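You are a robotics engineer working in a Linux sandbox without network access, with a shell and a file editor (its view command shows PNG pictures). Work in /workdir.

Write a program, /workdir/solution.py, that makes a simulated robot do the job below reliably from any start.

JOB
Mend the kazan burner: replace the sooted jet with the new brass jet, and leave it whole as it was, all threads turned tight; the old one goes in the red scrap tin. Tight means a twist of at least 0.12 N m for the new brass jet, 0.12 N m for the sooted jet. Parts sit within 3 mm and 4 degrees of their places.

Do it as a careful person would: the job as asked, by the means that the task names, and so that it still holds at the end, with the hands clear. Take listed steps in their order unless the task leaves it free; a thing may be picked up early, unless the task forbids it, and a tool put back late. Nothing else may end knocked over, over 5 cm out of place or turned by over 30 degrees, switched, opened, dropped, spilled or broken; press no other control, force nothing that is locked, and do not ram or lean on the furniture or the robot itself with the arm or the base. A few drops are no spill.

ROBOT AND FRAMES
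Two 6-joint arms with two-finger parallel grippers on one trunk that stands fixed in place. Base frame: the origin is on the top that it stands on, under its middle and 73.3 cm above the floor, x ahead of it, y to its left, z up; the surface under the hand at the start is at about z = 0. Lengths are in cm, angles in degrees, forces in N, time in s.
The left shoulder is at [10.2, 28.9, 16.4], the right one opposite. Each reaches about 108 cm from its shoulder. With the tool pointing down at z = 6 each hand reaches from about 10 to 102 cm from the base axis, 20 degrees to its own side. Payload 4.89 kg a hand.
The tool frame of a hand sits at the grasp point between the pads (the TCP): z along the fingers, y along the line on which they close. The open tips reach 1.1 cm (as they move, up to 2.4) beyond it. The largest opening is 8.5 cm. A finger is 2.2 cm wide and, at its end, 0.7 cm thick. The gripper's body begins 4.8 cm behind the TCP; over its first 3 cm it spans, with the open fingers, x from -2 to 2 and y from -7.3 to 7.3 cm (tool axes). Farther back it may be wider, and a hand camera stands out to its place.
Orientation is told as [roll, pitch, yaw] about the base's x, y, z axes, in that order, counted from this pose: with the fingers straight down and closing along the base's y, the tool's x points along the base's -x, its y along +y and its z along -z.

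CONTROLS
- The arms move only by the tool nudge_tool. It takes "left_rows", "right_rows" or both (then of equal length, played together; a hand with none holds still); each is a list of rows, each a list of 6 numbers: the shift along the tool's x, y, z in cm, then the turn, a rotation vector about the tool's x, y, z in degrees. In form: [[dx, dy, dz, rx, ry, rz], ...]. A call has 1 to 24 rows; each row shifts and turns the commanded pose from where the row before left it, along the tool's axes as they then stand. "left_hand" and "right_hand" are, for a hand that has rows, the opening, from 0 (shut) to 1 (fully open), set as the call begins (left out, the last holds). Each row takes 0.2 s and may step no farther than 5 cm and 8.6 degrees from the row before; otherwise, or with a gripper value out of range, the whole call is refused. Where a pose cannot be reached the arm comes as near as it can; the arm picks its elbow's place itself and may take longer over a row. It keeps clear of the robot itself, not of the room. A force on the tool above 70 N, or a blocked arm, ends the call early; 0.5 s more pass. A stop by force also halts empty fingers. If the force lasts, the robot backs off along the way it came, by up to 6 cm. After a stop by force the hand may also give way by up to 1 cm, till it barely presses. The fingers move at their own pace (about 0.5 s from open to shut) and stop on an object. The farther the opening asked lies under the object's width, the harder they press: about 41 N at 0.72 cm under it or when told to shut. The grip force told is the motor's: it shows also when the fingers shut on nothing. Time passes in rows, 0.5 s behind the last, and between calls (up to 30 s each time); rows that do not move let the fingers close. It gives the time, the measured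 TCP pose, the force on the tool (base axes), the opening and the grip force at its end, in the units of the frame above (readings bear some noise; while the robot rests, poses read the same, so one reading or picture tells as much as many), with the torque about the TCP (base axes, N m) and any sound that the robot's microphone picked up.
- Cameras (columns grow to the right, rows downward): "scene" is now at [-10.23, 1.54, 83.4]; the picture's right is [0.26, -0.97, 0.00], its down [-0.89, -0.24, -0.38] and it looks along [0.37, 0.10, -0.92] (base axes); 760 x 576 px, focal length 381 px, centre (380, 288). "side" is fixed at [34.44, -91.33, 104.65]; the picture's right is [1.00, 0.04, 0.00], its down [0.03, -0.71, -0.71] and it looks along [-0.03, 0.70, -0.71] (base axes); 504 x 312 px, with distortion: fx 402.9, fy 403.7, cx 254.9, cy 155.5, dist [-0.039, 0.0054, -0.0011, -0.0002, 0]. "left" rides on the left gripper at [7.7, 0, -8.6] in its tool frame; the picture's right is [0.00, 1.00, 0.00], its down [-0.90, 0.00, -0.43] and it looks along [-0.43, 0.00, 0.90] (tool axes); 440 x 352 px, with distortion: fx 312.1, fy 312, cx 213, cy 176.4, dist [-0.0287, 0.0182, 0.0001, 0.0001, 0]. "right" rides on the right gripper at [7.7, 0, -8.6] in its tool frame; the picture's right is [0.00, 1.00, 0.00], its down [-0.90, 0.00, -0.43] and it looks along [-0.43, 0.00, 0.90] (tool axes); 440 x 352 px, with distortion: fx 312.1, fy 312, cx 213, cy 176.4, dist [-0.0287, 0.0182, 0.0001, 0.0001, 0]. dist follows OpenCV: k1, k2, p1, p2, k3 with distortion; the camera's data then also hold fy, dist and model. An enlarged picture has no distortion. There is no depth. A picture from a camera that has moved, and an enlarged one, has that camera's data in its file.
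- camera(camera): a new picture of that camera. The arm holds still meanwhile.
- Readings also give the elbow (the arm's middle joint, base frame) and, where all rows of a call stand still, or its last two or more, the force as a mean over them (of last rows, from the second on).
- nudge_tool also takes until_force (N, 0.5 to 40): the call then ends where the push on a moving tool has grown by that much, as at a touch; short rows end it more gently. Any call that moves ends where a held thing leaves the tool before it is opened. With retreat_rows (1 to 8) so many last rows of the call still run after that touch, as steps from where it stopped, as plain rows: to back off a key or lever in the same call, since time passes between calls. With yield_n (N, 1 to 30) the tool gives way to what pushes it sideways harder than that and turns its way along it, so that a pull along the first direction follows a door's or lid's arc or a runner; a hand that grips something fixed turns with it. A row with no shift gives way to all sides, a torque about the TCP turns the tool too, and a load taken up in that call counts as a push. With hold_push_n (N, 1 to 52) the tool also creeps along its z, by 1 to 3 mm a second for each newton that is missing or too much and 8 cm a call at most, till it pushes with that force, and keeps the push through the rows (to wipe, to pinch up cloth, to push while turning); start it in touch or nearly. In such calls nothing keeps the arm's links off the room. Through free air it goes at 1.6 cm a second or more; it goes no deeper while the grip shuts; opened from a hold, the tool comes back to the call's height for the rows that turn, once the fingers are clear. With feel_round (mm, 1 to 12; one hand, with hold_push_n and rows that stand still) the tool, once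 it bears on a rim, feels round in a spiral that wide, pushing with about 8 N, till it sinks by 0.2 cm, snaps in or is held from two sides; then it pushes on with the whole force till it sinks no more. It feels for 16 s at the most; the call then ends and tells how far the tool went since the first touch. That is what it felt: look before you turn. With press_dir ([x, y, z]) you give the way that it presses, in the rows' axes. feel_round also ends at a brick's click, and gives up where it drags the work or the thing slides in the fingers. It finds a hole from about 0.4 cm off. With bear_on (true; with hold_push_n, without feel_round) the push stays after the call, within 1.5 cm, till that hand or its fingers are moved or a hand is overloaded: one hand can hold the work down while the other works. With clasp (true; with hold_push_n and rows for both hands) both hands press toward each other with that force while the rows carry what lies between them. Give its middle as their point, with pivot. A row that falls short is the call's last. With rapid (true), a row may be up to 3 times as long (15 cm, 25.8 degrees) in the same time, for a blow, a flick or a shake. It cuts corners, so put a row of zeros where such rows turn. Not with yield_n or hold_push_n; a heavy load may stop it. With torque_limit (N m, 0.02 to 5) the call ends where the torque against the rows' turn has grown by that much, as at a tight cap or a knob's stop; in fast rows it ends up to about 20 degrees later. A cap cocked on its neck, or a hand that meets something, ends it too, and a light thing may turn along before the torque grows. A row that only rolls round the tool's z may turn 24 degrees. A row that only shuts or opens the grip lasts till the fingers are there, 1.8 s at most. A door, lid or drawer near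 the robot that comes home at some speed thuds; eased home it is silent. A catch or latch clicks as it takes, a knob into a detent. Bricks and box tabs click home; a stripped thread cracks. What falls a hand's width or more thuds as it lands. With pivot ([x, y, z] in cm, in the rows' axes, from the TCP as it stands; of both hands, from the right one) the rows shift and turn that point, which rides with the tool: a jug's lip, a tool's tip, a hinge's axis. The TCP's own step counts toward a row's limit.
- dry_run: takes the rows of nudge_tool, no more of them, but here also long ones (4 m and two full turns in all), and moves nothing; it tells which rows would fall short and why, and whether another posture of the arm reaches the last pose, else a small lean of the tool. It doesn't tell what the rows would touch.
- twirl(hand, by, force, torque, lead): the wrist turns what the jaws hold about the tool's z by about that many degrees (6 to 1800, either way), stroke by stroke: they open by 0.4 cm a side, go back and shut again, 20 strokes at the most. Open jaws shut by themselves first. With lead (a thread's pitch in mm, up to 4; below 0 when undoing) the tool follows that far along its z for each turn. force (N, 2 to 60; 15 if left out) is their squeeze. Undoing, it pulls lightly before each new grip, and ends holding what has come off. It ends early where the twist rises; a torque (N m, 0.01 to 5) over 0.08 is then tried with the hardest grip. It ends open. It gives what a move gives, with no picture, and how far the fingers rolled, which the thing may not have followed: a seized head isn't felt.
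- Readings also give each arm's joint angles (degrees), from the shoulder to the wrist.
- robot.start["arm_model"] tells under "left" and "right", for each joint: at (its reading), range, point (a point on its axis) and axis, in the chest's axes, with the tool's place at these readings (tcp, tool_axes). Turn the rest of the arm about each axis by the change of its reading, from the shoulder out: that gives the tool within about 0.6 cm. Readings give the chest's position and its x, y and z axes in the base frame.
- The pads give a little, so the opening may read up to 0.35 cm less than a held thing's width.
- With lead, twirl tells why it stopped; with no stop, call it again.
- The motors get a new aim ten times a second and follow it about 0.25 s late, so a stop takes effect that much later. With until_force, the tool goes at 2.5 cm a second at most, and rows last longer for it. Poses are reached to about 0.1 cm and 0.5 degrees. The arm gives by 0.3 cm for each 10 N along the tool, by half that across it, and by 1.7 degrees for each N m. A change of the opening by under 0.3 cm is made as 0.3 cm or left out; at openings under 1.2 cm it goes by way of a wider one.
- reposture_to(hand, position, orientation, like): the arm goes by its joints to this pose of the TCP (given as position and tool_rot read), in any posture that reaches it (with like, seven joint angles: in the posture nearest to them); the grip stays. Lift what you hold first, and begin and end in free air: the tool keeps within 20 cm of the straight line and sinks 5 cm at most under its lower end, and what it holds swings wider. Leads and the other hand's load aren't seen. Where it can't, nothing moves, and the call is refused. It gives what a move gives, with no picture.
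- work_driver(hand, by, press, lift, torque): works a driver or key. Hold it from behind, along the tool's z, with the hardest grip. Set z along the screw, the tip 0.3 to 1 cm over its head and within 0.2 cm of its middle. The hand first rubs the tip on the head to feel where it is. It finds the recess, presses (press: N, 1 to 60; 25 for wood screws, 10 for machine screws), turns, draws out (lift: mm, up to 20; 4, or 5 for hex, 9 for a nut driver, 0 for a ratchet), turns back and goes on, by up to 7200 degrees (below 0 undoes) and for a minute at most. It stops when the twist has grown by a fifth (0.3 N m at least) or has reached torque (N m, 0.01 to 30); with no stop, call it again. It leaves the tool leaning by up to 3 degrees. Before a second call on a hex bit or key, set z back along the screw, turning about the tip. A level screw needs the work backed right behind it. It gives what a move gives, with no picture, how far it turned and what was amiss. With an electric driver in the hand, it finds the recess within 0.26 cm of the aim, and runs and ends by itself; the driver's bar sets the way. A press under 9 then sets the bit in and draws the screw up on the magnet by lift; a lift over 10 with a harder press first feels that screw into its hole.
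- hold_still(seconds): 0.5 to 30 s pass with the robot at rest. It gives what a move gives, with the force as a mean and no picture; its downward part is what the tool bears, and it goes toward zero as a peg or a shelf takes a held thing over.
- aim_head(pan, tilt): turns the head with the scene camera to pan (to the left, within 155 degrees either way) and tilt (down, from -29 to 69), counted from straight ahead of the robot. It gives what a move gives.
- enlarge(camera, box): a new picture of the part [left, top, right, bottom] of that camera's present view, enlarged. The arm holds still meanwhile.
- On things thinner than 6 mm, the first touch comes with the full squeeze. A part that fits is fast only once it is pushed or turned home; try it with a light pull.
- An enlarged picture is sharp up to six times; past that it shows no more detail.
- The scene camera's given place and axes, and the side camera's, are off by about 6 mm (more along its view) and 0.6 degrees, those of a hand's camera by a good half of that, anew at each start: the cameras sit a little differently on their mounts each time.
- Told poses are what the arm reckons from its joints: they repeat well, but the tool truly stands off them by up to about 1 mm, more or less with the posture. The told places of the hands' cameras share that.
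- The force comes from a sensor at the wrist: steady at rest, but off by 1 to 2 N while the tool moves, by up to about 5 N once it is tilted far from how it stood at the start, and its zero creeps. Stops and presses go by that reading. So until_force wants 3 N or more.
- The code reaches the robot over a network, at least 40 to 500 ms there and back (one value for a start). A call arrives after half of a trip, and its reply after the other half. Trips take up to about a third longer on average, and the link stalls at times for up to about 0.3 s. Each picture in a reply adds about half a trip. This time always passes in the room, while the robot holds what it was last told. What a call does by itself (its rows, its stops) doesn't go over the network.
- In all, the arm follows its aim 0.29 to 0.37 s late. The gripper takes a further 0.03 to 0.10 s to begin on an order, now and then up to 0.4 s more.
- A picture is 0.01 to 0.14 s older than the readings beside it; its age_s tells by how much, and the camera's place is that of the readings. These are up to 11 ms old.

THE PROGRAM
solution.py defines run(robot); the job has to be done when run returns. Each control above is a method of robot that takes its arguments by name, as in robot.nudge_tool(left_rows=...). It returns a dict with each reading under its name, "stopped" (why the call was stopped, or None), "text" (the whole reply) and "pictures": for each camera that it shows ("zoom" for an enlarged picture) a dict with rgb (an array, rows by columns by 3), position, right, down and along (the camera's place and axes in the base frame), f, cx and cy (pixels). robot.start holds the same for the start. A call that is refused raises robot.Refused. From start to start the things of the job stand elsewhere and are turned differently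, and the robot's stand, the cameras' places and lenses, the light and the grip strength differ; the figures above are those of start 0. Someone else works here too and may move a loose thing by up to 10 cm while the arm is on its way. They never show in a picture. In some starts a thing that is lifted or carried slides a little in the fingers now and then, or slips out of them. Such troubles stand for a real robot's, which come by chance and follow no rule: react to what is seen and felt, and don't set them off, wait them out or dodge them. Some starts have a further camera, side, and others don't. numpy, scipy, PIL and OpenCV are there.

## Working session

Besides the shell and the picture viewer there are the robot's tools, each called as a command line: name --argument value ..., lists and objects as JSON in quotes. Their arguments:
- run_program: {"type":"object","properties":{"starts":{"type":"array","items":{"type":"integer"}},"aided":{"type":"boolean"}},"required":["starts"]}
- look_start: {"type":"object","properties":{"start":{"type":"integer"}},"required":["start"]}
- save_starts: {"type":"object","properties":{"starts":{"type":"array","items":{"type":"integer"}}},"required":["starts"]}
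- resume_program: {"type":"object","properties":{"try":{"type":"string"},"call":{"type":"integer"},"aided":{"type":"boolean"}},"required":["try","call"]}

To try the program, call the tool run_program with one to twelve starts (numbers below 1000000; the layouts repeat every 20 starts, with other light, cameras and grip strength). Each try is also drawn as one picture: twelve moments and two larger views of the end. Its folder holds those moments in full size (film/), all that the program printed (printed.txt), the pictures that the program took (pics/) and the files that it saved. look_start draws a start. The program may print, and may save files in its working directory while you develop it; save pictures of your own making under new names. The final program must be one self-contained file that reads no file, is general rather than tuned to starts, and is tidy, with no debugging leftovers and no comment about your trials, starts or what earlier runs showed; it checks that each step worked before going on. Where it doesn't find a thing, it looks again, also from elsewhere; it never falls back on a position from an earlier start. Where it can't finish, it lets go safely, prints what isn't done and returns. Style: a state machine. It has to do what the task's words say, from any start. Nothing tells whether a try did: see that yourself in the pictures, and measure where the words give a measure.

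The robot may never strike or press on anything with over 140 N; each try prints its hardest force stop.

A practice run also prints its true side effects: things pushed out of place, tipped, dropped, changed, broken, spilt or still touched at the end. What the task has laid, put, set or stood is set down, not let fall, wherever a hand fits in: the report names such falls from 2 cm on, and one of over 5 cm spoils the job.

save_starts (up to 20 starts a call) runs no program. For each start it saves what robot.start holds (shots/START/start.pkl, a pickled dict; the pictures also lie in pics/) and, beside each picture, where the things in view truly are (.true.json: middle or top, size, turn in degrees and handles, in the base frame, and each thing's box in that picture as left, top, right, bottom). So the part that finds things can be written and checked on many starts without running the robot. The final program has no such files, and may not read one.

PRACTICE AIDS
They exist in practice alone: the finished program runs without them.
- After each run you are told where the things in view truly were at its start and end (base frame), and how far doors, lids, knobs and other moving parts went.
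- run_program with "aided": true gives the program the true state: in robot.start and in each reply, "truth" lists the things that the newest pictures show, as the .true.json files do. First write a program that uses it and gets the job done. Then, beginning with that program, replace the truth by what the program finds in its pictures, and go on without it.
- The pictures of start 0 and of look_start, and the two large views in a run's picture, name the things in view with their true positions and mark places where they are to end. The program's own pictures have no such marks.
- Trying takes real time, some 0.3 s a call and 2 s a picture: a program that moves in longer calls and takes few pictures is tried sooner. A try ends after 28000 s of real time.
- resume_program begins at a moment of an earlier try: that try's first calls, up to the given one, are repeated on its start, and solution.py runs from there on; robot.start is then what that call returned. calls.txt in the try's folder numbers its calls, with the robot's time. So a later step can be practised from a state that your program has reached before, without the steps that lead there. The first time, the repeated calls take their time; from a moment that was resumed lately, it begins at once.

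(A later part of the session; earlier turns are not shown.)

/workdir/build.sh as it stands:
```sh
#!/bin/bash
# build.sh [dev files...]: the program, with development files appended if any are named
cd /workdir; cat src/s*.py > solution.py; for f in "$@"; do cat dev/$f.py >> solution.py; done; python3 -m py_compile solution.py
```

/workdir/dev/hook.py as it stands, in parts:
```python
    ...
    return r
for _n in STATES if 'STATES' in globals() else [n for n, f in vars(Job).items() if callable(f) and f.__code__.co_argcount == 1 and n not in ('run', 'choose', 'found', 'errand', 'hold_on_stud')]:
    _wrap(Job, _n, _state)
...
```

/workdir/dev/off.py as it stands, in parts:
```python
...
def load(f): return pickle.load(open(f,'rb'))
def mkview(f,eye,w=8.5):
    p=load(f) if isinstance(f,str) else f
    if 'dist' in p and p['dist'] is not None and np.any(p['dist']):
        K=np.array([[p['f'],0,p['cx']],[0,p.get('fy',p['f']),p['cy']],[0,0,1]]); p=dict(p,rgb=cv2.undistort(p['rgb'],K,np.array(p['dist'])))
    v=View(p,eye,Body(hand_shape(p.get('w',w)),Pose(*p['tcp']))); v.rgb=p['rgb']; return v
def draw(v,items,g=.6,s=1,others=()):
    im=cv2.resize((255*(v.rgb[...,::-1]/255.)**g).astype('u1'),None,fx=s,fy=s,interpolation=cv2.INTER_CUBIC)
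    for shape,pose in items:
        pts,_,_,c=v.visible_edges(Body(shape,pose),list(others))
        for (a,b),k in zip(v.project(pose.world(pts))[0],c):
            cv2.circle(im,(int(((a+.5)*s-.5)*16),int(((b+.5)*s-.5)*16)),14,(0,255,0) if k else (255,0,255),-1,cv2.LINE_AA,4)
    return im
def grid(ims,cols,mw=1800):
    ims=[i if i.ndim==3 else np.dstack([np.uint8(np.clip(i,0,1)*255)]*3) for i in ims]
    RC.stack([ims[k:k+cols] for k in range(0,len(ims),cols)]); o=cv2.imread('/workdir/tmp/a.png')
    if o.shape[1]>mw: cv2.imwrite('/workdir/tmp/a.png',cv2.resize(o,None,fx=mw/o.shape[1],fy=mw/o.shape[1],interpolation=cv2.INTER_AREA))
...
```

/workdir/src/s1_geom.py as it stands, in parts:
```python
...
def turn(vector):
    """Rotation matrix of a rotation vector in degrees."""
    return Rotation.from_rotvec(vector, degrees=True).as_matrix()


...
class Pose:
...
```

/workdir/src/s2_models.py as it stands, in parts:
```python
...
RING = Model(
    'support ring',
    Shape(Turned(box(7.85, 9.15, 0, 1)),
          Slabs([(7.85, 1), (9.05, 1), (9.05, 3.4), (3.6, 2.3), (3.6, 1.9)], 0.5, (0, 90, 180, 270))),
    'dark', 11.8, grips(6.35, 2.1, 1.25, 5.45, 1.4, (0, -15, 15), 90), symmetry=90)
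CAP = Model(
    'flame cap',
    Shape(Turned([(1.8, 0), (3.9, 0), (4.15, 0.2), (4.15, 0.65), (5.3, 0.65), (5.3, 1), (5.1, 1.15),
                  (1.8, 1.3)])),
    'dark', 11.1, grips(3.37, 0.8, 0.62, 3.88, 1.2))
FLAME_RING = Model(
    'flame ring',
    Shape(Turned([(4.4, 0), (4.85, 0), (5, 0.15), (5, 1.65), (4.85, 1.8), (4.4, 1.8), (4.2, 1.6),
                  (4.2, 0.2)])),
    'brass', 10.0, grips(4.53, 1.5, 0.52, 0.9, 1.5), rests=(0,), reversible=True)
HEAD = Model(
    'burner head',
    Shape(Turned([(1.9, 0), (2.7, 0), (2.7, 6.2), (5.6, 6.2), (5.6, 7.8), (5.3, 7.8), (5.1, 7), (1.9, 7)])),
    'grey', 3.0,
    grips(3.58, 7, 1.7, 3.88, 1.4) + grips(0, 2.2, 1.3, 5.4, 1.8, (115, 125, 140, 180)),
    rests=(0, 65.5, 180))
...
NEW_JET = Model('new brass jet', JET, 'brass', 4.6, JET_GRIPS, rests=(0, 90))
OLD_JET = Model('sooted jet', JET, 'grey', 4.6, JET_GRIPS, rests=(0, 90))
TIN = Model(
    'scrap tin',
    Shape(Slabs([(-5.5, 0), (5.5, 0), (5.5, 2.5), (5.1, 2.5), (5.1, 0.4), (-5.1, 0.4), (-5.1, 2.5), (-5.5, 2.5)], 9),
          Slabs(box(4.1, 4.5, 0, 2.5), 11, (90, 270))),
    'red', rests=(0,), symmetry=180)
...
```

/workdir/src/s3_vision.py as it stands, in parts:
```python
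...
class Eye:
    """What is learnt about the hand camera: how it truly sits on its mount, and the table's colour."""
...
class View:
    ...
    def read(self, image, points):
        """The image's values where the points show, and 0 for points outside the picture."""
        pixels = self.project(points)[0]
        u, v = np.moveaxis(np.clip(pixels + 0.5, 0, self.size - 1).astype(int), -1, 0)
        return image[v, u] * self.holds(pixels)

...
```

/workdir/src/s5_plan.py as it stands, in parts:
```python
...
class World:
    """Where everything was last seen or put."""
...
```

```bash
cd /workdir && cat src/s6_job.py
```

```text
# ------------------------------------------------------------------------------------- the job

TABLE, TIN_GOAL, SEAT, LOOSEN, TIGHTEN = 'the table', 'the tin', 'its seat', 'loosen', 'tighten'
THREAD_PITCH = 1.25
TIGHT = 0.25
PROOF = 0.17


class GiveUp(Exception):
    """The job cannot be carried on."""


class Job:
    """The state machine. Each state is a method that returns the next state, or None at the end."""
    MOST_STEPS, MOST_TRIES = 600, 7
    SURVEY = [(42, 42, 64), (40, 4, 64), (28, 14, 56)]
    SECOND_SURVEY = [(52, 18, 52), (26, -6, 50), (52, 56, 52)]

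    def __init__(self, robot):
        self.robot = robot
        self.arm, self.idle_arm = Arm(robot, 'left'), Arm(robot, 'right')
        self.camera, self.world = HandCamera(self.arm), World()
        self.planner = Planner(self.arm, self.world)
        self.thing = self.goal = self.way = self.held = self.fresh = None
        self.doubted, self.last_seen, self.tries = [], {}, Counter()
        self.jet_tight = False

    def run(self):
        state = self.make_room
        try:
            for _ in range(self.MOST_STEPS):
                state = state()
                if state is None:
                    return
            raise GiveUp('too many steps')
        except (GiveUp, self.robot.Refused) as reason:
            self.give_up(reason)

    # ---- helpers

    def count_try(self, what, most=None):
        self.tries[self.thing, what] += 1
        if self.tries[self.thing, what] > (most or self.MOST_TRIES):
            raise GiveUp(f'{self.thing.name}: no success with "{what}"')
        return self.tries[self.thing, what]

    def doubt(self, *models):
        self.doubted += [model for model in models if model not in self.doubted]

    def travel(self, end, opening=8.5):
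        """Takes the empty hand over everything to a pose, and tells whether it got there."""
        route = self.planner.route(end, opening)
        stop = self.arm.follow(route, 4.0, opening)
        if stop is None:
            stop = self.arm.follow([end, None], 1.5)
        if stop in (BLOCKED, LOST):
            self.rise(6)
        return stop is None

    def rise(self, height, opening=None):
        self.arm.follow([self.arm.tool + height * Z], 1.5, opening)

    def look(self, point, radius, distance, slants, yaw=None):
        """Enlarged views of a point, one for each slant (back, aside) that the hand can take."""
        views = []
        for back, aside in slants:
            now = self.arm.attitude(self.arm.tool)[2] if yaw is None else yaw
            middle = bearing(point - self.arm.root)
            yaws = sorted(middle + np.arange(-120, 151, 30), key=lambda a: abs(a - now) + abs(a - middle) / 3)
            for further, angle in itertools.product((0, 7, 14), yaws if yaw is None else [yaw]):
                tool = self.camera.aimed(point, distance + further, angle, back, aside)
                gaps = self.planner.gaps(tool, 8.5)
                if gaps is not None and gaps.min() > 3 and self.arm.reaches([tool]):
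                    if self.travel(tool):
                        views.append(self.camera.shoot(point, radius))
                    break
        return views

    def overview(self, places):
        views = []
        for place in places:
            self.travel(self.camera.aimed(np.array(place, float), 0, 0, 0, 0))
            views.append(self.camera.shoot())
        return views

    def candidates(self, model, views, low, high):
        """Poses that a thing may have in the pictures, the likeliest first."""
        others = self.world.bodies(model)
        cloud = Cloud(model.colour, views, others, self.world.plan, low, high)
        poses = [] if model is TIN else cloud.poses(model)
        for tilt in model.rests:
            poses += cloud.poses(model, tilt, model.resting((0, 0), turn(tilt * Y)).p[2], wanted=2)
        sightings = [fit(model, pose, views, others, 0.8) for pose in poses]
        return [s.pose for s in sorted(sightings, key=lambda s: -s.agreement) if s.agreement > 0.15]

    def examine(self, model, guesses):
        """Looks closely where a thing should be. Stores its pose and tells whether it is there."""
        middle, size = guesses[0].world(model.shape.middle), model.shape.radius
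        views = self.look(middle, size + 1.6, max(21, 17 + 1.9 * size), [(16, 20), (16, -20)])
        if len(views) < 2:
            views += self.look(middle, size + 1.6, max(26, 22 + 1.9 * size), [(0, 0), (30, 0)])
        if not views:
            return False
        others = self.world.bodies(model)
        guesses = [pose for pose in guesses if length(pose.world(model.shape.middle) - middle) < 3]
        best = max((fit(model, pose, views, others, 0.7) for pose in guesses), key=lambda s: s.support)
        if best.agreement < 0.45:
            return False
        pose = model.overturned(best.pose) if model.reversible and best.pose.tilt > 90 else best.pose
        self.world.poses[model] = self.at_rest(model, pose, views)
        return True

    def at_rest(self, model, pose, views):
        """The pose fitted anew with the thing held to the table, if it is near enough to resting there."""
        for tilt in model.rests:
            lean = lean_vector(pose.axis)
            axes = turn(unit(lean) * (tilt - pose.tilt)) @ pose.R
            rest = model.resting(pose.world(model.shape.middle), axes)
            lift = (pose.world(model.shape.middle) - rest.world(model.shape.middle))[2]
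            if abs(lift) < 0.3 and abs(tilt - pose.tilt) < 20 / model.shape.radius:
                return fit(model, rest, views, self.world.bodies(model), 0.25, level=True).pose
        return pose

    # ---- states that find things

    def make_room(self):
        """Lifts both hands and swings the idle arm out of the way."""
        idle = self.idle_arm
        raised = idle.tool + max(0, 46 - idle.tool.p[2]) * Z
        aside = Pose(idle.root * [1, 1, 0] + 36 * heading(-35) + 46 * Z, turn(-35 * Z) @ DOWN)
        idle.follow(idle.blend(raised, aside, 4.5, 8), 4.5)
        self.arm.follow([self.arm.tool + max(0, 40 - self.arm.tool.p[2]) * Z], 4.5, 8.5)
        return self.survey

    def survey(self):
        """Finds the burner from above, then the tin and the new jet, and maps the free table."""
        views = []
        for places in (self.SURVEY, self.SECOND_SURVEY):
            views += self.overview(places)
            poses = Cloud('dark', views, [], None, (0, -45), (75, 75)).poses(RING, 0, RING.seat)
            found = [fit(RING, pose.turned(angle * Z, pose.p), views, [], level=True)
                     for pose in poses for angle in (0, 45)]
            if found and max(s.agreement for s in found) > 0.3:
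                break
        else:
            raise GiveUp('the burner was not found')
        self.calibrate(max(found, key=lambda s: s.agreement).pose)
        for model in (TIN, NEW_JET):
            self.last_seen[model] = self.world.base.p
            for pose in self.candidates(model, views, (0, -45), (75, 75))[:1]:
                self.world.poses[model] = pose
            self.world.plan = FloorPlan(views, self.world.bodies())
        self.doubt(*[model for model in (TIN, NEW_JET) if model not in self.world.poses], NEW_JET)
        return self.choose

    def calibrate(self, ring):
        """Solves the camera's mount and the burner's pose together, from views all round the support ring."""
        world, top = self.world, ring.world(RING.shape.middle)
        world.base, world.poses[RING] = ring + -RING.seat * Z, ring
        middle = bearing(top - self.arm.root) + 20
        views = self.look(top, 11, 31, [(0, 0), (32, 0)], middle)
        views += self.look(top, 11, 42, [(0, 0)], middle + 100) + self.look(top, 11, 31, [(0, 0)], middle - 100)
        views += self.look(top, 11, 31, [(25, 15)], middle - 60)
        sighting = fit(RING, ring, views, [], 1.0, level=True, calibrate=True) if len(views) > 2 else None
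        if sighting is None or sighting.agreement < 0.5:
            raise GiveUp('the burner could not be measured')
        foot = sighting.pose + -RING.seat * Z
        world.base = max((foot.turned(angle * Z, foot.p) for angle in range(0, 360, 90)),
                         key=lambda base: sum(view.read(view.share['brass'], base.world(PIPE_NUT)) for view in views))
        world.poses = {model: world.seat(model) for model in (OLD_JET, *STACK)}

    def locate(self):
        """Looks at the thing where it was last known to be."""
        thing = self.thing
        if thing in self.world.poses:
            pose = self.world.poses[thing]
            turned_over = [thing.overturned(pose)] if 45 < pose.tilt < 135 else []
            if self.examine(thing, [pose, *turned_over]):
                return self.found
            self.last_seen[thing] = self.world.poses.pop(thing).p
        return self.search

    def search(self):
        """Seeks a lost thing round where it was, and then over the whole table."""
        thing = self.thing
        attempt = self.count_try('search')
        if attempt % 3 == 1:
            place = self.last_seen[thing] * [1, 1, 0]
            views = self.look(place, 30, 52, [(0, 0), (24, 22), (24, -22)])
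            low, high = place[:2] - 28, place[:2] + 28
        else:
            views = self.overview(self.SURVEY + self.SECOND_SURVEY)
            low, high = (0, -45), (75, 75)
        poses = self.candidates(thing, views, low, high) if views else []
        for _ in range(3):
            if poses and self.examine(thing, poses + [thing.overturned(pose) for pose in poses if thing is not TIN]):
                return self.found
            poses = [pose for pose in poses if length(pose.p - poses[0].p) > 4]
        return self.search

    def found(self):
        self.fresh = self.thing
        self.tries[self.thing, 'search'] = 0
        self.doubted = [model for model in self.doubted if model is not self.thing]
        return self.choose

    # ---- states that decide

    def errand(self):
        """The next thing to handle and what to do with it, or None when all is done."""
        world = self.world
        if not self.jet_tight:
            if not (world.on_stud(NEW_JET) or world.standing(NEW_JET)):
                return NEW_JET, TABLE
            for part in reversed(STACK):
                if not world.standing(part):
                    return part, TABLE
            if world.on_stud(OLD_JET):
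                return OLD_JET, LOOSEN
        if not world.in_tin(OLD_JET):
            return OLD_JET, TIN_GOAL
        if not self.jet_tight:
            return NEW_JET, TIGHTEN if world.on_stud(NEW_JET) else SEAT
        for level, part in enumerate(STACK):
            if not world.seated(part):
                for upper in reversed(STACK[level + 1:]):
                    if not world.standing(upper):
                        return upper, TABLE
                return part, SEAT if world.poses[part].tilt < 15 else TABLE
        return None

    def choose(self):
        if self.doubted:
            self.thing = self.doubted[0]
            return self.locate
        errand = self.errand()
        if errand is None:
            return self.finish
        self.thing, self.goal = errand
        for upper in self.world.lying_on(self.thing)[:1]:
            self.thing, self.goal = upper, TABLE
        if self.fresh is not self.thing:
            if self.goal in (LOOSEN, TIN_GOAL) and self.fresh is not TIN:
                self.thing = TIN
            return self.locate
        self.count_try(self.goal)
        return {LOOSEN: self.loosen, TIGHTEN: self.tighten}.get(self.goal, self.plan)

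    def plan(self):
        """Picks a grip and a place for the errand."""
        ways = {TABLE: self.planner.to_table, TIN_GOAL: self.planner.to_tin, SEAT: self.planner.to_seat}[self.goal]
        for way in ways(self.thing)[:12]:
            if self.arm.reaches([way.pick + 12 * Z, way.pick, way.place + 12 * Z, way.place]):
                self.way = way
                return self.grasp
        if self.goal != TABLE:
            self.goal = TABLE
            return self.plan
        raise GiveUp(f'no way to take the {self.thing.name}')

    # ---- states that move things

    def take_hold(self, grip, pick):
        """Comes down onto a thing, feeling for it, and tells whether the fingers got round it."""
        self.fresh = None
        back = pick + -self.planner.STANDOFF * pick.axis
        if not self.travel(back, grip.opening):
            return False
        self.arm.settle(pick + -(self.planner.STANDOFF - 0.5) * pick.axis)
        stop = self.arm.follow([pick], 0.5, until_force=4)
        if stop is None or (stop == TOUCHED and length(self.arm.tool.p - pick.p) < 0.35):
            return True
        self.arm.follow([back], 1.0)
        return False

    def let_go(self, opening):
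        self.held = None
        self.arm.set_fingers(opening)
        self.arm.follow([self.arm.tool + -self.planner.STANDOFF * self.arm.tool.axis], 1.0)

    def grasp(self):
        grip = self.way.grip
        if self.take_hold(grip, self.way.pick):
            if abs(self.arm.set_fingers(0) - grip.width) < 0.35:
                self.held = grip.tool.inverse()
                return self.carry
            self.let_go(grip.opening)
        self.planner.failed[self.thing, [g is grip for g in self.thing.grips].index(True)] += 1
        self.doubt(self.thing)
        return self.choose

    def carry(self):
        """Takes the thing, low and over nothing, to just above its place."""
        route = self.planner.route(self.way.place, self.way.grip.width, (self.thing, self.held), 1.3, 1.7)
        stop = self.arm.follow(route, 1.8) or self.arm.settle(route[-1])
        if stop == LOST or abs(self.arm.opening - self.way.grip.width) > 0.6:
            return self.dropped
        if stop:
            raise GiveUp(f'the way of the {self.thing.name} is blocked')
        return self.set_down

    def set_down(self):
        """Lowers the thing until its place bears it."""
        way, thing = self.way, self.thing
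        stop = self.arm.follow([way.place + -0.8 * Z], 0.35, until_force=8 if thing in STACK else 4)
        if stop == LOST:
            return self.dropped
        if thing is NEW_JET and self.goal == SEAT:
            return self.start_thread
        as_planned = stop == TOUCHED and abs(self.arm.tool.p[2] - way.place.p[2]) < 0.5
        self.let_go(way.grip.opening)
        self.world.poses[thing] = way.target
        if self.goal != TABLE or not as_planned:
            self.doubt(thing)
        return self.choose

    def dropped(self):
        """The thing has left the fingers: it, and whatever it may have hit, must be found anew."""
        world, thing = self.world, self.thing
        place = (self.arm.tool @ self.held).p
        self.held = None
        self.rise(10, self.way.grip.opening)
        world.poses.pop(thing)
        self.last_seen[thing] = place
        self.tries[thing, self.goal] -= 1
        self.count_try('hold')
        self.doubt(thing, *[model for model in world.poses
                            if length((world.poses[model].p - place)[:2]) < 22 and not world.lying_on(model)])
        return self.choose

    # ---- states that turn the jets

    def hold_on_stud(self):
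        """Brings the open fingers round the jet on the stud, in line with its thread."""
        jet, pose = self.thing, self.world.poses[self.thing]
        upright = Pose((*self.world.base.p[:2], pose.p[2]), self.world.base.R)
        for _, grip in self.planner.picks(jet, upright, leans=(0,))[:1]:
            if self.take_hold(grip, upright @ grip.tool):
                return grip
        self.doubt(jet)
        return None

    def loosen(self):
        """Unscrews the old jet and keeps hold of it."""
        grip = self.hold_on_stud()
        if grip is None:
            return self.choose
        for _ in range(3):
            if 'come off' in self.arm.twirl(by=-1800, lead=-THREAD_PITCH, force=30, torque=0.6):
                break
        else:
            self.let_go(grip.opening)
            self.doubt(OLD_JET)
            return self.choose
        self.arm.set_fingers(0)
        self.held, self.goal = grip.tool.inverse(), TIN_GOAL
        self.world.poses[OLD_JET] = self.arm.tool @ self.held
        targets = self.planner.resting_on(OLD_JET, [(0, self.world.poses[TIN].p)], 0, self.world.poses[OLD_JET], TIN_FLOOR)
        costs = [(self.planner.strain(target @ grip.tool) + self.planner.access(OLD_JET, target @ grip.tool, grip.opening), k, target)
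                 for k, (_, target) in enumerate(targets(grip))]
        target = min(costs)[2]
        self.way = Transfer(grip, self.arm.tool, target @ grip.tool, target)
        return self.carry

    def start_thread(self):
        """Turns the new jet under a light push until it has taken the thread."""
        self.arm.play([[0.0, 0.0, 0.0, 0.0, 0.0, 12.0]] * 5, hold_push_n=5, torque_limit=0.3)
        self.arm.twirl(by=500, lead=THREAD_PITCH, force=20, torque=TIGHT)
        self.let_go(self.way.grip.opening)
        self.world.poses[NEW_JET] = self.way.target + 0.2 * Z
        self.doubt(NEW_JET)
        return self.choose

    def tighten(self):
        """Screws the new jet home, and proves it by a twist with a hard grip."""
        grip = self.hold_on_stud()
        if grip is None:
            return self.choose
        if 'rose' in self.arm.twirl(by=1500, lead=THREAD_PITCH, force=20, torque=TIGHT):
            self.arm.set_fingers(0)
            self.jet_tight = self.arm.play([[0.0, 0.0, 0.0, 0.0, 0.0, 0.4]] * 15, torque_limit=PROOF) == TWISTED
        self.let_go(grip.opening)
        self.world.poses[NEW_JET] = self.world.seat(NEW_JET)
        self.doubt(NEW_JET)
        return self.choose

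    # ---- last states

    def finish(self):
        self.rise(max(0, 38 - self.arm.tool.p[2]))
        print('The burner is whole again with the new jet tight, and the old jet is in the tin.')

    def give_up(self, reason):
        """Sets down what is held, clears the hand and tells what is left undone."""
        if self.held is not None:
            self.arm.follow([self.arm.tool + -self.arm.tool.p[2] * Z], 0.5, until_force=8)
            self.let_go(self.way.grip.opening)
        self.rise(max(0, 38 - self.arm.tool.p[2]))
        known = self.world.poses
        undone = [] if self.jet_tight else ['the new jet is not tight on the burner']
        if not (OLD_JET in known and TIN in known and self.world.in_tin(OLD_JET)):
            undone.append('the old jet is not in the tin')
        undone += [f'the {part.name} is not in its place' for part in STACK
                   if self.world.base and not (part in known and self.world.seated(part))]
        print(f'Stopped ({reason}). Not done: {"; ".join(undone) or "the last check"}.')


def run(robot):
    Job(robot).run()
```

```bash
cd /workdir && sed -i "s/('run', 'choose', 'found', 'errand', 'hold_on_stud')/('run', 'choose', 'found', 'errand', 'hold_on_stud', 'doubt')/" dev/hook.py && ./build.sh hook && for d in runs/020_start*; do echo $d; head -8 $d/log.txt; ls $d; done; cat dev/off.py; ls shots | head -30
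```

```text
runs/020_start0
    5 make_room                            cpu0.0  
        base [36.98 15.08 -0.  ] t0.0 y-90 eye [-0.03  0.2  -0.69] [-0.19  0.06  0.  ]
Traceback (most recent call last):
  File "solution.py", line 1496, in run
    try: job.run()
         ~~~~~~~^^
  File "solution.py", line 1042, in run
    state = state()
calls.txt
film
film.png
log.txt
pics
plan.npy
printed.txt
solution.py
v000.pkl
v001.pkl
v002.pkl
v003.pkl
v004.pkl
v005.pkl
v006.pkl
v007.pkl
runs/020_start10
    4 make_room                            cpu0.0  
        base [31.93 10.14 -0.  ] t0.0 y-90 eye [ 0.02  0.32 -0.22] [0.07 0.1  0.01]
Traceback (most recent call last):
  File "solution.py", line 1496, in run
    try: job.run()
         ~~~~~~~^^
  File "solution.py", line 1042, in run
    state = state()
calls.txt
film
film.png
log.txt
pics
plan.npy
printed.txt
solution.py
v000.pkl
v001.pkl
v002.pkl
v003.pkl
v004.pkl
v005.pkl
v006.pkl
v007.pkl
runs/020_start4
    5 make_room                            cpu0.0  
        base [37.04  4.81  0.  ] t0.0 y-90 eye [-0.1   0.02  0.37] [ 0.1  -0.07 -0.01]
Traceback (most recent call last):
  File "solution.py", line 1496, in run
    try: job.run()
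         ~~~~~~~^^
  File "solution.py", line 1042, in run
    state = state()
calls.txt
film
film.png
log.txt
pics
plan.npy
printed.txt
solution.py
v000.pkl
v001.pkl
v002.pkl
v003.pkl
v004.pkl
v005.pkl
v006.pkl
v007.pkl
import sys,pickle,glob,time
sys.path.insert(0,'/workdir/dev')
for f in sorted(glob.glob('/workdir/src/s*.py')): exec(compile(open(f).read(),f,'exec'))
import rect as RC
def load(f): return pickle.load(open(f,'rb'))
def mkview(f,eye,w=8.5):
    p=load(f) if isinstance(f,str) else f
    if 'dist' in p and p['dist'] is not None and np.any(p['dist']):
        K=np.array([[p['f'],0,p['cx']],[0,p.get('fy',p['f']),p['cy']],[0,0,1]]); p=dict(p,rgb=cv2.undistort(p['rgb'],K,np.array(p['dist'])))
    v=View(p,eye,Body(hand_shape(p.get('w',w)),Pose(*p['tcp']))); v.rgb=p['rgb']; return v
def draw(v,items,g=.6,s=1,others=()):
    im=cv2.resize((255*(v.rgb[...,::-1]/255.)**g).astype('u1'),None,fx=s,fy=s,interpolation=cv2.INTER_CUBIC)
    for shape,pose in items:
        pts,_,_,c=v.visible_edges(Body(shape,pose),list(others))
        for (a,b),k in zip(v.project(pose.world(pts))[0],c):
            cv2.circle(im,(int(((a+.5)*s-.5)*16),int(((b+.5)*s-.5)*16)),14,(0,255,0) if k else (255,0,255),-1,cv2.LINE_AA,4)
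    return im
def grid(ims,cols,mw=1800):
    ims=[i if i.ndim==3 else np.dstack([np.uint8(np.clip(i,0,1)*255)]*3) for i in ims]
    RC.stack([ims[k:k+cols] for k in range(0,len(ims),cols)]); o=cv2.imread('/workdir/tmp/a.png')
    if o.shape[1]>mw: cv2.imwrite('/workdir/tmp/a.png',cv2.resize(o,None,fx=mw/o.shape[1],fy=mw/o.shape[1],interpolation=cv2.INTER_AREA))
def sp(s):
    p=s.pose if hasattr(s,'pose') else s
    return '%s tilt %.1f yaw %.1f'%(np.round(p.p,2),p.tilt,p.yaw)+(' ag %.2f su %.2f'%s[1:3] if hasattr(s,'pose') else '')
0
1
10
11
12
13
14
15
16
17
18
19
2
3
4
5
6
7
8
9
```

run_program --starts '[0,4]' --aided true

```text
start 0: the program ran to its end; ended at 748 s after 379 calls; force stops 0; side effects: none; picture: runs/021_start0/film.png
truly, at the start (base frame, cm): burner head middle [37.0, 15.0, 6.9], turned -90.0 degrees; brass flame ring middle [37.0, 15.0, 10.9], turned -90.0 degrees; flame cap middle [37.0, 15.0, 11.8], turned -90.0 degrees; kazan support ring middle [37.0, 15.0, 13.5], turned -90.0 degrees; new brass jet middle [20.9, -0.3, 1.2], turned 26.0 degrees; gorelka scrap top [28.2, -11.5, 0.4], turned 38.0 degrees; leaflet middle [52.6, -19.4, 13.3], turned -106.0 degrees; red scrap tin middle [28.2, -11.5, 1.3], turned 38.0 degrees
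truly, at the end (base frame, cm): burner head middle [37.0, 15.1, 6.9], turned -88.0 degrees; brass flame ring middle [36.9, 15.1, 10.9], turned -87.0 degrees; flame cap middle [36.9, 14.9, 11.8], turned -90.0 degrees; kazan support ring middle [37.0, 15.0, 13.5], turned -90.0 degrees; new brass jet middle [37.0, 15.0, 6.1], turned 116.0 degrees; sooted jet middle [27.9, -11.3, 1.9], turned -139.0 degrees; gorelka scrap top [28.2, -11.5, 0.4], turned 38.0 degrees
The burner is whole again with the new jet tight, and the old jet is in the tin.

start 4: the program ran to its end; ended at 419 s after 201 calls; force stops 0; side effects: none; picture: runs/021_start4/film.png
truly, at the start (base frame, cm): burner head middle [37.0, 5.0, 6.9], turned -90.0 degrees; brass flame ring middle [37.0, 5.0, 10.9], turned -90.0 degrees; flame cap middle [37.0, 5.0, 11.8], turned -90.0 degrees; kazan support ring middle [37.0, 5.0, 13.5], turned -90.0 degrees; new brass jet middle [39.5, -9.8, 1.2], turned 104.0 degrees; gorelka scrap top [20.4, -7.9, 0.4], turned -86.0 degrees; leaflet middle [63.5, -15.4, 13.3], turned -97.0 degrees
truly, at the end (base frame, cm): burner head middle [14.0, 10.0, 3.9], turned -89.0 degrees; brass flame ring middle [56.0, 15.9, 0.9], turned -89.0 degrees; flame cap middle [37.9, 56.0, 0.7], turned -91.0 degrees; kazan support ring middle [43.9, 34.1, 1.7], turned -90.0 degrees; new brass jet middle [31.3, -20.3, 1.2], turned -163.0 degrees; sooted jet middle [22.8, -7.6, 1.9], turned 29.0 degrees; gorelka scrap top [21.1, -7.8, 0.4], turned -85.0 degrees; red scrap tin middle [21.1, -7.8, 1.3], turned -85.0 degrees
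Stopped (the way of the sooted jet is blocked). Not done: the new jet is not tight on the burner; the old jet is not in the tin; the burner head is not in its place; the flame ring is not in its place; the flame cap is not in its place; the support ring is not in its place.
```

```bash
cd /workdir && cut -c1-210 runs/021_start0/log.txt
```

```text
    5 make_room                            cpu0.0  
        base [36.98 15.08 -0.  ] t0.0 y-90 eye [-0.01  0.21 -0.7 ] [-0.17  0.03  0.  ]
   46 survey                               cpu3.8  
        seen v8-9 new brass jet True [19.57 -0.81  1.21] t90.9 y26 ag 0.94 su 0.83 err [ 0.03  0.14 -0.01] true t90
   59 locate      new brass jet            cpu0.2  
   59 plan        new brass jet  the table cpu2.6 lean 90 pick [20.48 -0.38  2.82] t180.0 y-154 place [14.76  4.84  1.19] t90.0 y-34 
   72 grasp       new brass jet  the table cpu0.1  w 2.41 z 2.79
   76 carry       new brass jet  the table cpu0.1  w 2.41 z 4.10
        stop touched [15.64  4.22  2.81] t179.5 y-11 w 2.41 F [ 0.5 -0.4  0.6] Tz 0.02 
   82 set_down    new brass jet  the table cpu0.0  
        seen v10-11 new brass jet True [14.7   4.74  1.18] t90.9 y-33 ag 0.96 su 0.92 err [ 0.04  0.12 -0.01] true t90
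   89 locate      new brass jet  the table cpu0.2  
   89 plan        new brass jet  the table cpu0.3 lean 45 pick [16.92  3.27  2.66] t135.0 y-33 place [22.  2.  0.] t0.0 y-33 
   99 grasp       new brass jet  the table cpu0.1  w 2.30 z 2.59
  104 carry       new brass jet  the table cpu0.1  w 2.30 z 3.98
        stop touched [20.79  2.85  2.7 ] t134.8 y-33 w 2.3 F [-0.3 -0.7 -0.7] Tz 0.04 
  109 set_down    new brass jet  the table cpu0.0  
        seen v12-13 support ring True [37.   15.11 11.78] t0.1 y-90 ag 0.76 su 0.69 err [-0.    0.11 -0.02] true t0
  118 locate      support ring   the table cpu0.2  
  118 plan        support ring   the table cpu0.2 lean 0 pick [37.    8.77 14.65] t179.9 y-153 place [30. 64.  0.] t0.0 y-90 
  128 grasp       support ring   the table cpu0.0  w 5.40 z 14.74
  139 carry       support ring   the table cpu0.4  w 5.40 z 4.17
        stop touched [30.   57.62  3.  ] t179.8 y180 w 5.4 F [ 0.6  0.1 -5.5] Tz 0.02 
  144 set_down    support ring   the table cpu0.0  
        seen v14-15 flame cap True [37.03 15.11 11.07] t0.6 y-90 ag 0.82 su 0.83 err [ 0.04  0.12 -0.08] true t0
  154 locate      flame cap      the table cpu0.2  
  154 plan        flame cap      the table cpu0.5 lean 0 pick [37.91 18.39 13.49] t179.4 y158 place [12. 12.  0.] t0.0 y-90 
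  163 grasp       flame cap      the table cpu0.0  w 3.71 z 13.52
  172 carry       flame cap      the table cpu0.2  w 3.71 z 3.79
        stop touched [12.85 15.23  2.42] t179.9 y165 w 3.71 F [ 0.4 -0.4 -2.9] Tz 0.02 
  177 set_down    flame cap      the table cpu0.0  
        seen v16-17 flame ring True [37.08 15.21  9.8 ] t0.4 y-90 ag 0.82 su 0.54 err [ 0.08  0.11 -0.2 ] true t0
  186 locate      flame ring     the table cpu0.2  
  186 plan        flame ring     the table cpu0.5 lean 0 pick [38.27 19.59 13.21] t179.6 y33 place [50. -4.  0.] t0.0 y-90 
  195 grasp       flame ring     the table cpu0.0  w 0.76 z 13.24
  203 carry       flame ring     the table cpu0.2  w 0.79 z 4.76
        stop touched [51.21  0.37  4.2 ] t179.7 y128 w 0.76 F [ 0.7  0.  -2.4] Tz 0.02 
  208 set_down    flame ring     the table cpu0.0  
        seen v18-19 flame ring True [49.01 -3.46 -0.29] t0.5 y-90 ag 0.85 su 0.55 err [ 0.01  0.11 -0.  ] true t0
  217 locate      flame ring     the table cpu0.2  
        seen v20-21 burner head True [37.02 15.19  2.87] t0.8 y-90 ag 0.87 su 0.79 err [-0.03  0.08 -0.14] true t0
  226 locate      burner head    the table cpu0.2  
  226 plan        burner head    the table cpu0.5 lean 0 pick [37.12 18.75 10.44] t179.2 y-31 place [44. 42.  0.] t0.0 y-90 
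  235 grasp       burner head    the table cpu0.0  w 3.89 z 10.56
  244 carry       burner head    the table cpu0.2  w 3.89 z 8.81
        stop touched [44.06 45.59  7.58] t180.0 y-0 w 3.89 F [ 0.6  0.6 -2.6] Tz 0.02 
  249 set_down    burner head    the table cpu0.0  
        seen v22-23 scrap tin False [ 28.01 -10.82  -1.03] t28.6 y39 ag 0.37 su 0.45 err  true t0
  260 locate      scrap tin      loosen    cpu0.2  
        unreachable [ 12.98 -25.37  36.03] t159.9 y-180
        unreachable [  8.18 -16.28  36.03] t159.9 y150
        unreachable [ 8.56 -5.99 36.03] t159.9 y120
        unreachable [ 21.37 -12.49  18.73] t159.0 y166
        seen v27-28 scrap tin True [ 27.9  -11.29  -0.87] t22.4 y38 ag 0.48 su 0.48 err [-0.01 -0.17 -1.01] true t0
  285 search      scrap tin      loosen    cpu0.8  
        seen v29-30 sooted jet True [36.85 15.23  4.89] t5.9 y-90 ag 0.65 su 0.52 err [-0.06  0.1   0.28] true t0
  294 locate      sooted jet     loosen    cpu0.2  
        twirl {'by': -1800, 'lead': -1.25, 'force': 30, 'torque': 0.6} ->  -850.0 [36.97 15.01  7.95] t179.3 y-163 3.6
        twirl {'by': -1800, 'lead': -1.25, 'force': 30, 'torque': 0.6} -> it has come off its thread and is still held -360.0 [36.95 14.99  8.65] t179.4 y-140 2.41
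  402 loosen      sooted jet     the tin   cpu0.3  
  412 carry       sooted jet     the tin   cpu0.2  w 2.41 z 4.25
        stop touched [ 27.92 -11.33   3.44] t180.0 y50 w 2.41 F [0.2 0.  0.4] Tz 0.03 
  416 set_down    sooted jet     the tin   cpu0.0  
        seen v31-32 sooted jet True [ 27.96 -11.22   0.41] t1.1 y-140 ag 0.72 su 0.55 err [0.05 0.05 0.01] true t0
  424 locate      sooted jet     the tin   cpu0.1  
        seen v33-34 new brass jet True [ 2.204e+01  2.140e+00 -2.000e-02] t0.4 y-33 ag 0.91 su 0.81 err [0.04 0.03 0.  ] true t0
  434 locate      new brass jet  its seat  cpu0.2  
  434 plan        new brass jet  its seat  cpu1.4 lean 0 pick [22.04  2.13  2.78] t180.0 y3 place [36.98 15.08  4.6 ] t0.0 y-35 
  446 grasp       new brass jet  its seat  cpu0.1  w 2.30 z 2.88
  454 carry       new brass jet  its seat  cpu0.1  w 2.30 z 9.48
        stop touched [37.02 15.03  8.05] t179.6 y147 w 2.3 F [-0.8 -0.9 -0.6] Tz 0.01 
  456 set_down    new brass jet  its seat  cpu0.0  
        twirl {'by': 500, 'lead': 1.25, 'force': 20, 'torque': 0.25} ->  500.0 [36.98 14.98  7.63] t179.3 y171 3.53
  500 start_thread new brass jet  its seat  cpu0.0  
        seen v35-36 new brass jet True [36.87 15.11  4.85] t7.5 y-35 ag 0.70 su 0.58 err [0.07 0.13 0.03] true t0
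  508 locate      new brass jet  its seat  cpu0.2  
        twirl {'by': 1500, 'lead': 1.25, 'force': 20, 'torque': 0.25} -> the twist at the wrist rose to the torque asked fo 575.0 [36.96 15.    7.36] t179.6 y-165 3.6
        stop twisted [36.96 15.    7.37] t179.6 y-165 w 2.3 F [ 0.1 -0.2  0.1] Tz 0.05 stopped in row 3 (left hand): the torque grew by the amount 
  567 tighten     new brass jet  tighten   cpu0.2  
        seen v37-38 new brass jet True [36.88 15.11  4.67] t6.3 y-90 ag 0.66 su 0.56 err [0.05 0.13 0.06] true t0
  576 locate      new brass jet  tighten   cpu0.2  
        seen v39-40 burner head True [43.94 41.95 -0.12] t0.8 y-90 ag 0.72 su 0.71 err [-0.    0.09 -0.  ] true t0
  584 locate      burner head    its seat  cpu0.2  
  584 plan        burner head    its seat  cpu0.4 lean 0 pick [44.   45.57  7.56] t180.0 y-0 place [36.98 15.08  3.  ] t0.0 y-90 
  594 grasp       burner head    its seat  cpu0.0  w 3.89 z 7.55
  602 carry       burner head    its seat  cpu0.3  w 3.89 z 15.66
        stop touched [36.98 18.68 10.59] t179.9 y-0 w 3.89 F [ 0.2  0.1 -2.3] Tz 0.04 
  609 set_down    burner head    its seat  cpu0.0  
        seen v41-42 burner head True [37.03 15.19  2.85] t0.7 y-90 ag 0.88 su 0.79 err [ 0.07  0.08 -0.15] true t0
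  617 locate      burner head    its seat  cpu0.2  
        seen v43-44 flame ring True [49.01 -3.43 -0.26] t0.1 y-90 ag 0.84 su 0.56 err [-0.   0.1 -0. ] true t0
  628 locate      flame ring     its seat  cpu0.3  
  628 plan        flame ring     its seat  cpu0.6 lean 0 pick [47.73 -7.77  3.42] t180.0 y15 place [36.98 15.08 10.  ] t0.0 y-90 
  638 grasp       flame ring     its seat  cpu0.1  w 0.79 z 3.45
  646 carry       flame ring     its seat  cpu0.2  w 0.79 z 15.35
        stop touched [35.79 10.67 13.46] t179.9 y165 w 0.79 F [ 0.2 -0.6 -3. ] Tz 0.03 
  652 set_down    flame ring     its seat  cpu0.0  
        seen v45-46 flame ring True [36.99 15.22  9.83] t0.6 y-90 ag 0.82 su 0.54 err [-0.    0.12 -0.17] true t0
  660 locate      flame ring     its seat  cpu0.1  
        seen v47-48 flame cap True [ 1.207e+01  1.218e+01 -1.000e-02] t0.6 y-90 ag 0.76 su 0.59 err [ 0.07  0.08 -0.05] true t0
  669 locate      flame cap      its seat  cpu0.2  
  669 plan        flame cap      its seat  cpu0.6 lean 0 pick [11.2   8.92  2.44] t180.0 y15 place [36.98 15.08 11.1 ] t0.0 y-90 
  680 grasp       flame cap      its seat  cpu0.0  w 3.71 z 2.39
  688 carry       flame cap      its seat  cpu0.2  w 3.71 z 15.39
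        stop touched [36.09 11.79 13.5 ] t179.8 y-68 w 3.71 F [ 0.1 -0.4 -2.5] Tz 0.03 
  694 set_down    flame cap      its seat  cpu0.0  
        seen v49-50 flame cap True [37.   15.06 11.02] t0.2 y-90 ag 0.81 su 0.82 err [ 0.1   0.16 -0.13] true t0
  701 locate      flame cap      its seat  cpu0.1  
        seen v51-52 support ring True [ 2.999e+01  6.400e+01 -3.000e-02] t0.3 y-90 ag 0.67 su 0.55 err [-0.02 -0.01 -0.  ] true t0
  711 locate      support ring   its seat  cpu0.2  
  711 plan        support ring   its seat  cpu0.1 lean 0 pick [29.97 57.64  2.86] t180.0 y0 place [36.98 15.08 11.8 ] t0.0 y-90 
  722 grasp       support ring   its seat  cpu0.1  w 5.36 z 2.98
  733 carry       support ring   its seat  cpu0.4  w 5.36 z 17.08
        stop touched [37.    8.71 14.77] t179.9 y180 w 5.36 F [ 0.5  0.1 -5.3] Tz 0.03 
  739 set_down    support ring   its seat  cpu0.0  
        seen v53-54 support ring True [37.03 15.11 11.75] t0.3 y-90 ag 0.73 su 0.66 err [ 0.02  0.12 -0.05] true t0
  747 locate      support ring   its seat  cpu0.1  
  748 finish      support ring   its seat  cpu0.0  
```

```bash
cd /workdir && cut -c1-210 runs/021_start4/log.txt
```

```text
    5 make_room                            cpu0.0  
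        base [37.04  4.81  0.  ] t0.0 y-90 eye [-0.1   0.03  0.37] [ 0.13 -0.08 -0.01]
   49 survey                               cpu3.8  
        seen v8-9 new brass jet True [ 39.68 -10.16   0.3 ] t11.8 y-73 ag 0.67 su 0.61 err [ 0.24 -0.66  0.56] true t90
   61 locate      new brass jet            cpu0.2  
   61 plan        new brass jet  the table cpu0.7 lean 0 pick [ 39.8  -10.72   3.02] t168.2 y-114 place [ 32. -20.   0.] t0.0 y-73 
   75 grasp       new brass jet  the table cpu0.1  w 3.76 z 6.53
        seen v10-11 new brass jet True [39.66 -9.94  0.26] t19.1 y-73 ag 0.60 su 0.56 err [ 0.29 -0.63  0.47] true t90
   83 locate      new brass jet  the table cpu0.2  
   83 plan        new brass jet  the table cpu0.5 lean 0 pick [ 39.72 -10.84   2.89] t160.9 y-99 place [ 32. -20.   0.] t0.0 y-73 
   94 grasp       new brass jet  the table cpu0.1  w 2.36 z 2.82
   98 carry       new brass jet  the table cpu0.1  w 2.36 z 4.05
        stop touched [ 32.04 -20.1    3.19] t179.7 y107 w 2.36 F [-0.6  0.2  1.3] Tz 0.01 
  103 set_down    new brass jet  the table cpu0.0  
        seen v12-13 support ring True [37.08  4.84 11.79] t0.5 y-90 ag 0.66 su 0.61 err [ 0.07 -0.15 -0.01] true t0
  113 locate      support ring   the table cpu0.2  
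  113 plan        support ring   the table cpu0.5 lean 0 pick [37.12 11.21 14.6 ] t179.5 y-105 place [44. 34.  0.] t0.0 y-90 
  124 grasp       support ring   the table cpu0.1  w 5.40 z 14.79
  134 carry       support ring   the table cpu0.2  w 5.40 z 4.19
        stop touched [44.1  40.44  3.01] t180.0 y1 w 5.4 F [ 0.  -0.5 -4.8] Tz 0.01 
  139 set_down    support ring   the table cpu0.0  
        seen v14-15 flame cap True [37.05  4.81 11.05] t0.4 y-90 ag 0.79 su 0.81 err [ 0.05 -0.19 -0.1 ] true t0
  149 locate      flame cap      the table cpu0.2  
  149 plan        flame cap      the table cpu0.8 lean 0 pick [37.01  1.45 13.51] t179.6 y-62 place [38. 56.  0.] t0.0 y-90 
  160 grasp       flame cap      the table cpu0.0  w 3.91 z 13.48
  172 carry       flame cap      the table cpu0.3  w 3.91 z 3.71
        stop touched [37.93 52.61  2.34] t179.8 y126 w 3.91 F [-0.2  0.1 -2.1] Tz 0.01 
  177 set_down    flame cap      the table cpu0.0  
        seen v16-17 flame ring True [37.05  4.79  9.88] t0.4 y-90 ag 0.79 su 0.55 err [ 0.04 -0.21 -0.12] true t0
  188 locate      flame ring     the table cpu0.2  
  188 plan        flame ring     the table cpu0.5 lean 0 pick [37.07  9.33 13.28] t179.6 y-59 place [56. 16.  0.] t0.0 y-90 
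  198 grasp       flame ring     the table cpu0.0  w 0.84 z 13.29
  207 carry       flame ring     the table cpu0.2  w 0.84 z 4.71
        stop touched [56.06 20.49  3.3 ] t179.8 y-127 w 0.84 F [-0.2 -0.1 -1. ] Tz 0.02 
  212 set_down    flame ring     the table cpu0.0  
        seen v18-19 burner head True [37.11  4.77  2.91] t0.4 y-90 ag 0.92 su 0.81 err [ 0.09 -0.15 -0.09] true t0
  222 locate      burner head    the table cpu0.2  
  222 plan        burner head    the table cpu0.4 lean 0 pick [37.1   8.32 10.48] t179.6 y69 place [14. 10.  0.] t0.0 y-90 
  233 grasp       burner head    the table cpu0.0  w 3.88 z 10.59
  242 carry       burner head    the table cpu0.3  w 3.88 z 8.85
        stop touched [14.09 13.55  7.55] t179.7 y36 w 3.88 F [-0.3 -0.3 -2. ] Tz 0.02 
  247 set_down    burner head    the table cpu0.0  
        unreachable [ 16.46 -14.46  18.19] t159.1 y-141
        seen v20-21 scrap tin False [20.7  -7.89 -1.56] t17.8 y-91 ag 0.30 su 0.21 err  true t0
  256 locate      scrap tin      loosen    cpu0.1  
        unreachable [ 12.62 -26.7   36.11] t160.0 y-155
        unreachable [  4.62 -20.34  36.11] t160.0 y175
        unreachable [  0.88 -10.83  36.11] t160.0 y145
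        unreachable [13.97 -8.35 21.93] t159.1 y160
        seen v25-26 scrap tin True [20.96 -8.85  0.68] t18.9 y97 ag 0.47 su 0.46 err [ 0.16 -0.86  0.57] true t0
  282 search      scrap tin      loosen    cpu0.8  
        seen v27-28 sooted jet True [36.87  5.08  5.18] t5.3 y-90 ag 0.63 su 0.49 err [0.   0.03 0.58] true t0
  291 locate      sooted jet     loosen    cpu0.2  
        twirl {'by': -1800, 'lead': -1.25, 'force': 30, 'torque': 0.6} ->  -840.0 [36.97  5.01  8.31] t179.4 y1 3.57
        twirl {'by': -1800, 'lead': -1.25, 'force': 30, 'torque': 0.6} -> it has come off its thread and is still held -360.0 [37.    4.97  8.92] t179.2 y73 2.39
  400 loosen      sooted jet     the tin   cpu0.3  
        short [22.34 -7.65  8.46] t179.6 y-33 want [20.96 -8.85  7.7 ] t180.0 y-119
        stop touched [22.36 -7.71  4.34] t179.6 y-33 w 2.39 F [-0.5 -0.3  2.1] Tz 0.02 
```

View /workdir/runs/021_start0/film.png

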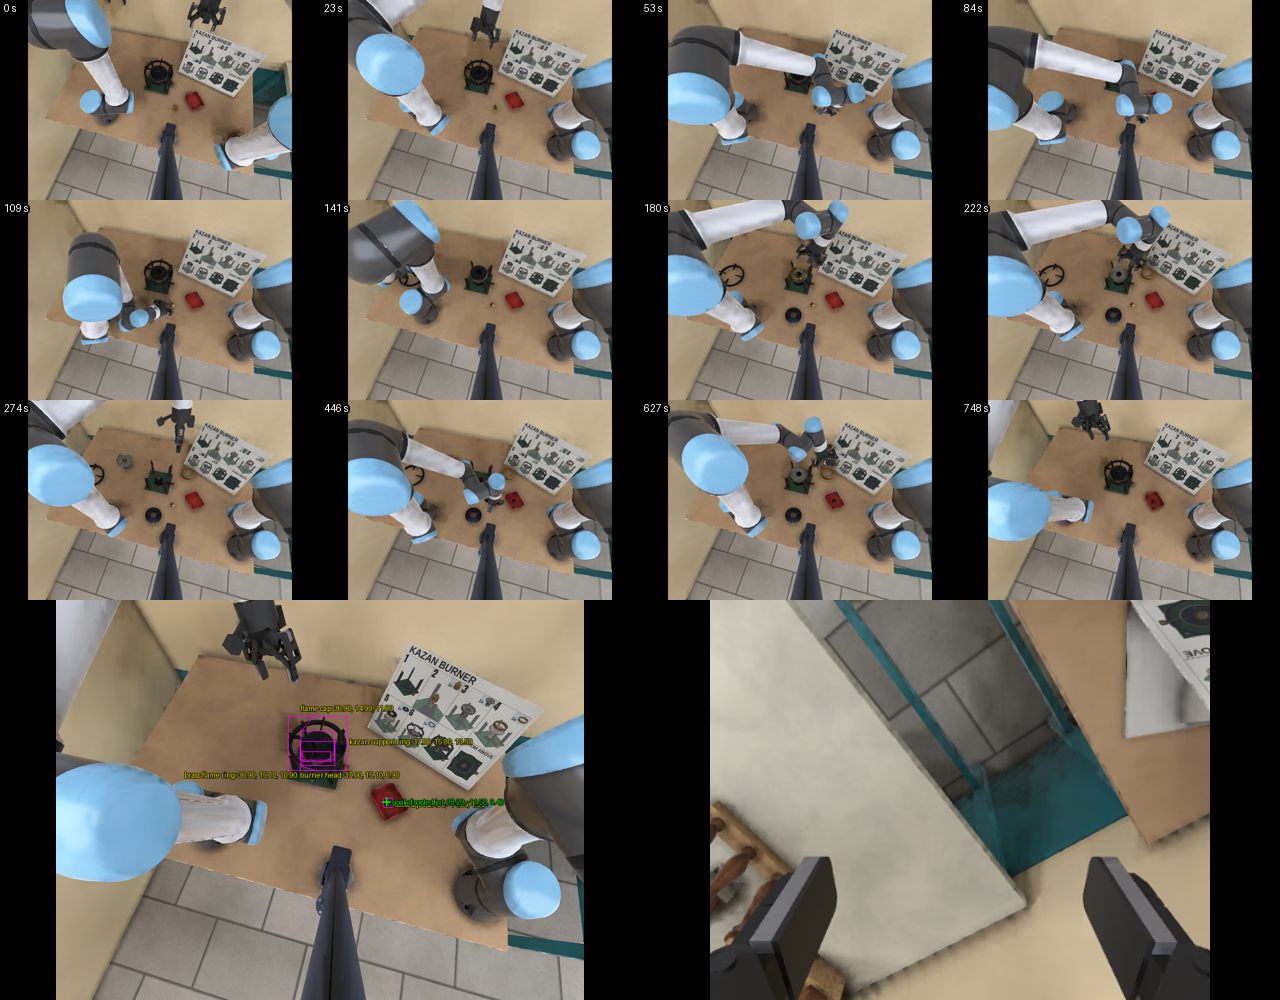

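```bash
cd /workdir && cat >> dev/off.py <<'EOF'
def views(run,ns):
    eye=Eye(); out=[]
    for n in ns:
        p=load('/workdir/runs/%s/v%03d.pkl'%(run,n)); eye.table=p['table']; eye.error=p['error']
        v=mkview(p,eye); v.d=p; out.append(v)
    return out
TN={'support ring': 'kazan support ring', 'flame ring': 'brass flame ring', 'scrap tin': 'red scrap tin'}
MODELS={m.name:m for m in (RING,CAP,FLAME_RING,HEAD,NEW_JET,OLD_JET,TIN)}
def truth(v,m): return next((t for t in v.d['truth'] or [] if t['name']==TN.get(m.name,m.name)),None)
def world_of(v):
    w=World(); w.base=v.d['base'] and Pose(*v.d['base']); w.poses={MODELS[k]:Pose(*p) for k,p in v.d['poses'].items()}; return w
EOF
cat > tmp/a.py <<'EOF'
exec(open('dev/off.py').read())
vs=views('021_start0',[22,23,27,28]); 
for t in vs[0].d['truth']: print(t)
t=truth(vs[0],TIN)
pose=Pose((t['centre'][0],t['centre'][1],0),turn(t['yaw']*Z) if 'yaw' in t else turn(38*Z))
grid([draw(v,[(TIN.shape,pose)],s=1) for v in vs],2)
print(vs[0].size)
EOF
python3 tmp/a.py; cat runs/021_start4/calls.txt | tail -8 | cut -c1-250
```

```text
{'name': 'burner head', 'centre': [44.0, 41.9, 3.9], 'size': [11.2, 11.2, 7.8], 'yaw': -87.0, 'tilt': 0, 'foot_top_z': [0.0, 7.8]}
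{'name': 'brass flame ring', 'centre': [48.9, -3.5, 0.9], 'size': [10.0, 10.0, 1.8], 'yaw': -88.0, 'tilt': 0, 'foot_top_z': [0.0, 1.8]}
{'name': 'flame cap', 'centre': [12.0, 12.1, 0.7], 'size': [10.6, 10.6, 1.3], 'yaw': -90.0, 'tilt': 0, 'foot_top_z': [0.0, 1.3]}
{'name': 'kazan support ring', 'centre': [30.0, 64.0, 1.7], 'size': [18.4, 18.4, 3.4], 'yaw': -90.0, 'tilt': 0, 'foot_top_z': [0.0, 3.4]}
{'name': 'new brass jet', 'centre': [22.0, 2.1, 1.5], 'size': [2.4, 2.4, 3.0], 'yaw': 159.0, 'tilt': 0, 'foot_top_z': [0.0, 3.0]}
{'name': 'gorelka scrap', 'top': [28.2, -11.5, 0.4], 'size': [10.4, 8.4], 'yaw': 38.0}
{'name': 'red scrap tin', 'centre': [28.2, -11.5, 1.3], 'size': [11.0, 9.0, 2.5], 'yaw': 38.0, 'tilt': 0, 'foot_top_z': [0.0, 2.5]}
{'name': 'leaflet', 'centre': [57.0, -22.3, 13.3], 'size': [42.0, 19.3, 26.5], 'yaw': -115.0, 'tilt': 0, 'foot_top_z': [0.0, 26.5]}
[440 351]
194 399.2 s twirl
195 400.5 s nudge_tool
196 406.4 s nudge_tool
197 407.5 s nudge_tool
198 410.4 s nudge_tool
199 411.8 s nudge_tool
200 413.5 s nudge_tool
201 418.5 s nudge_tool
```

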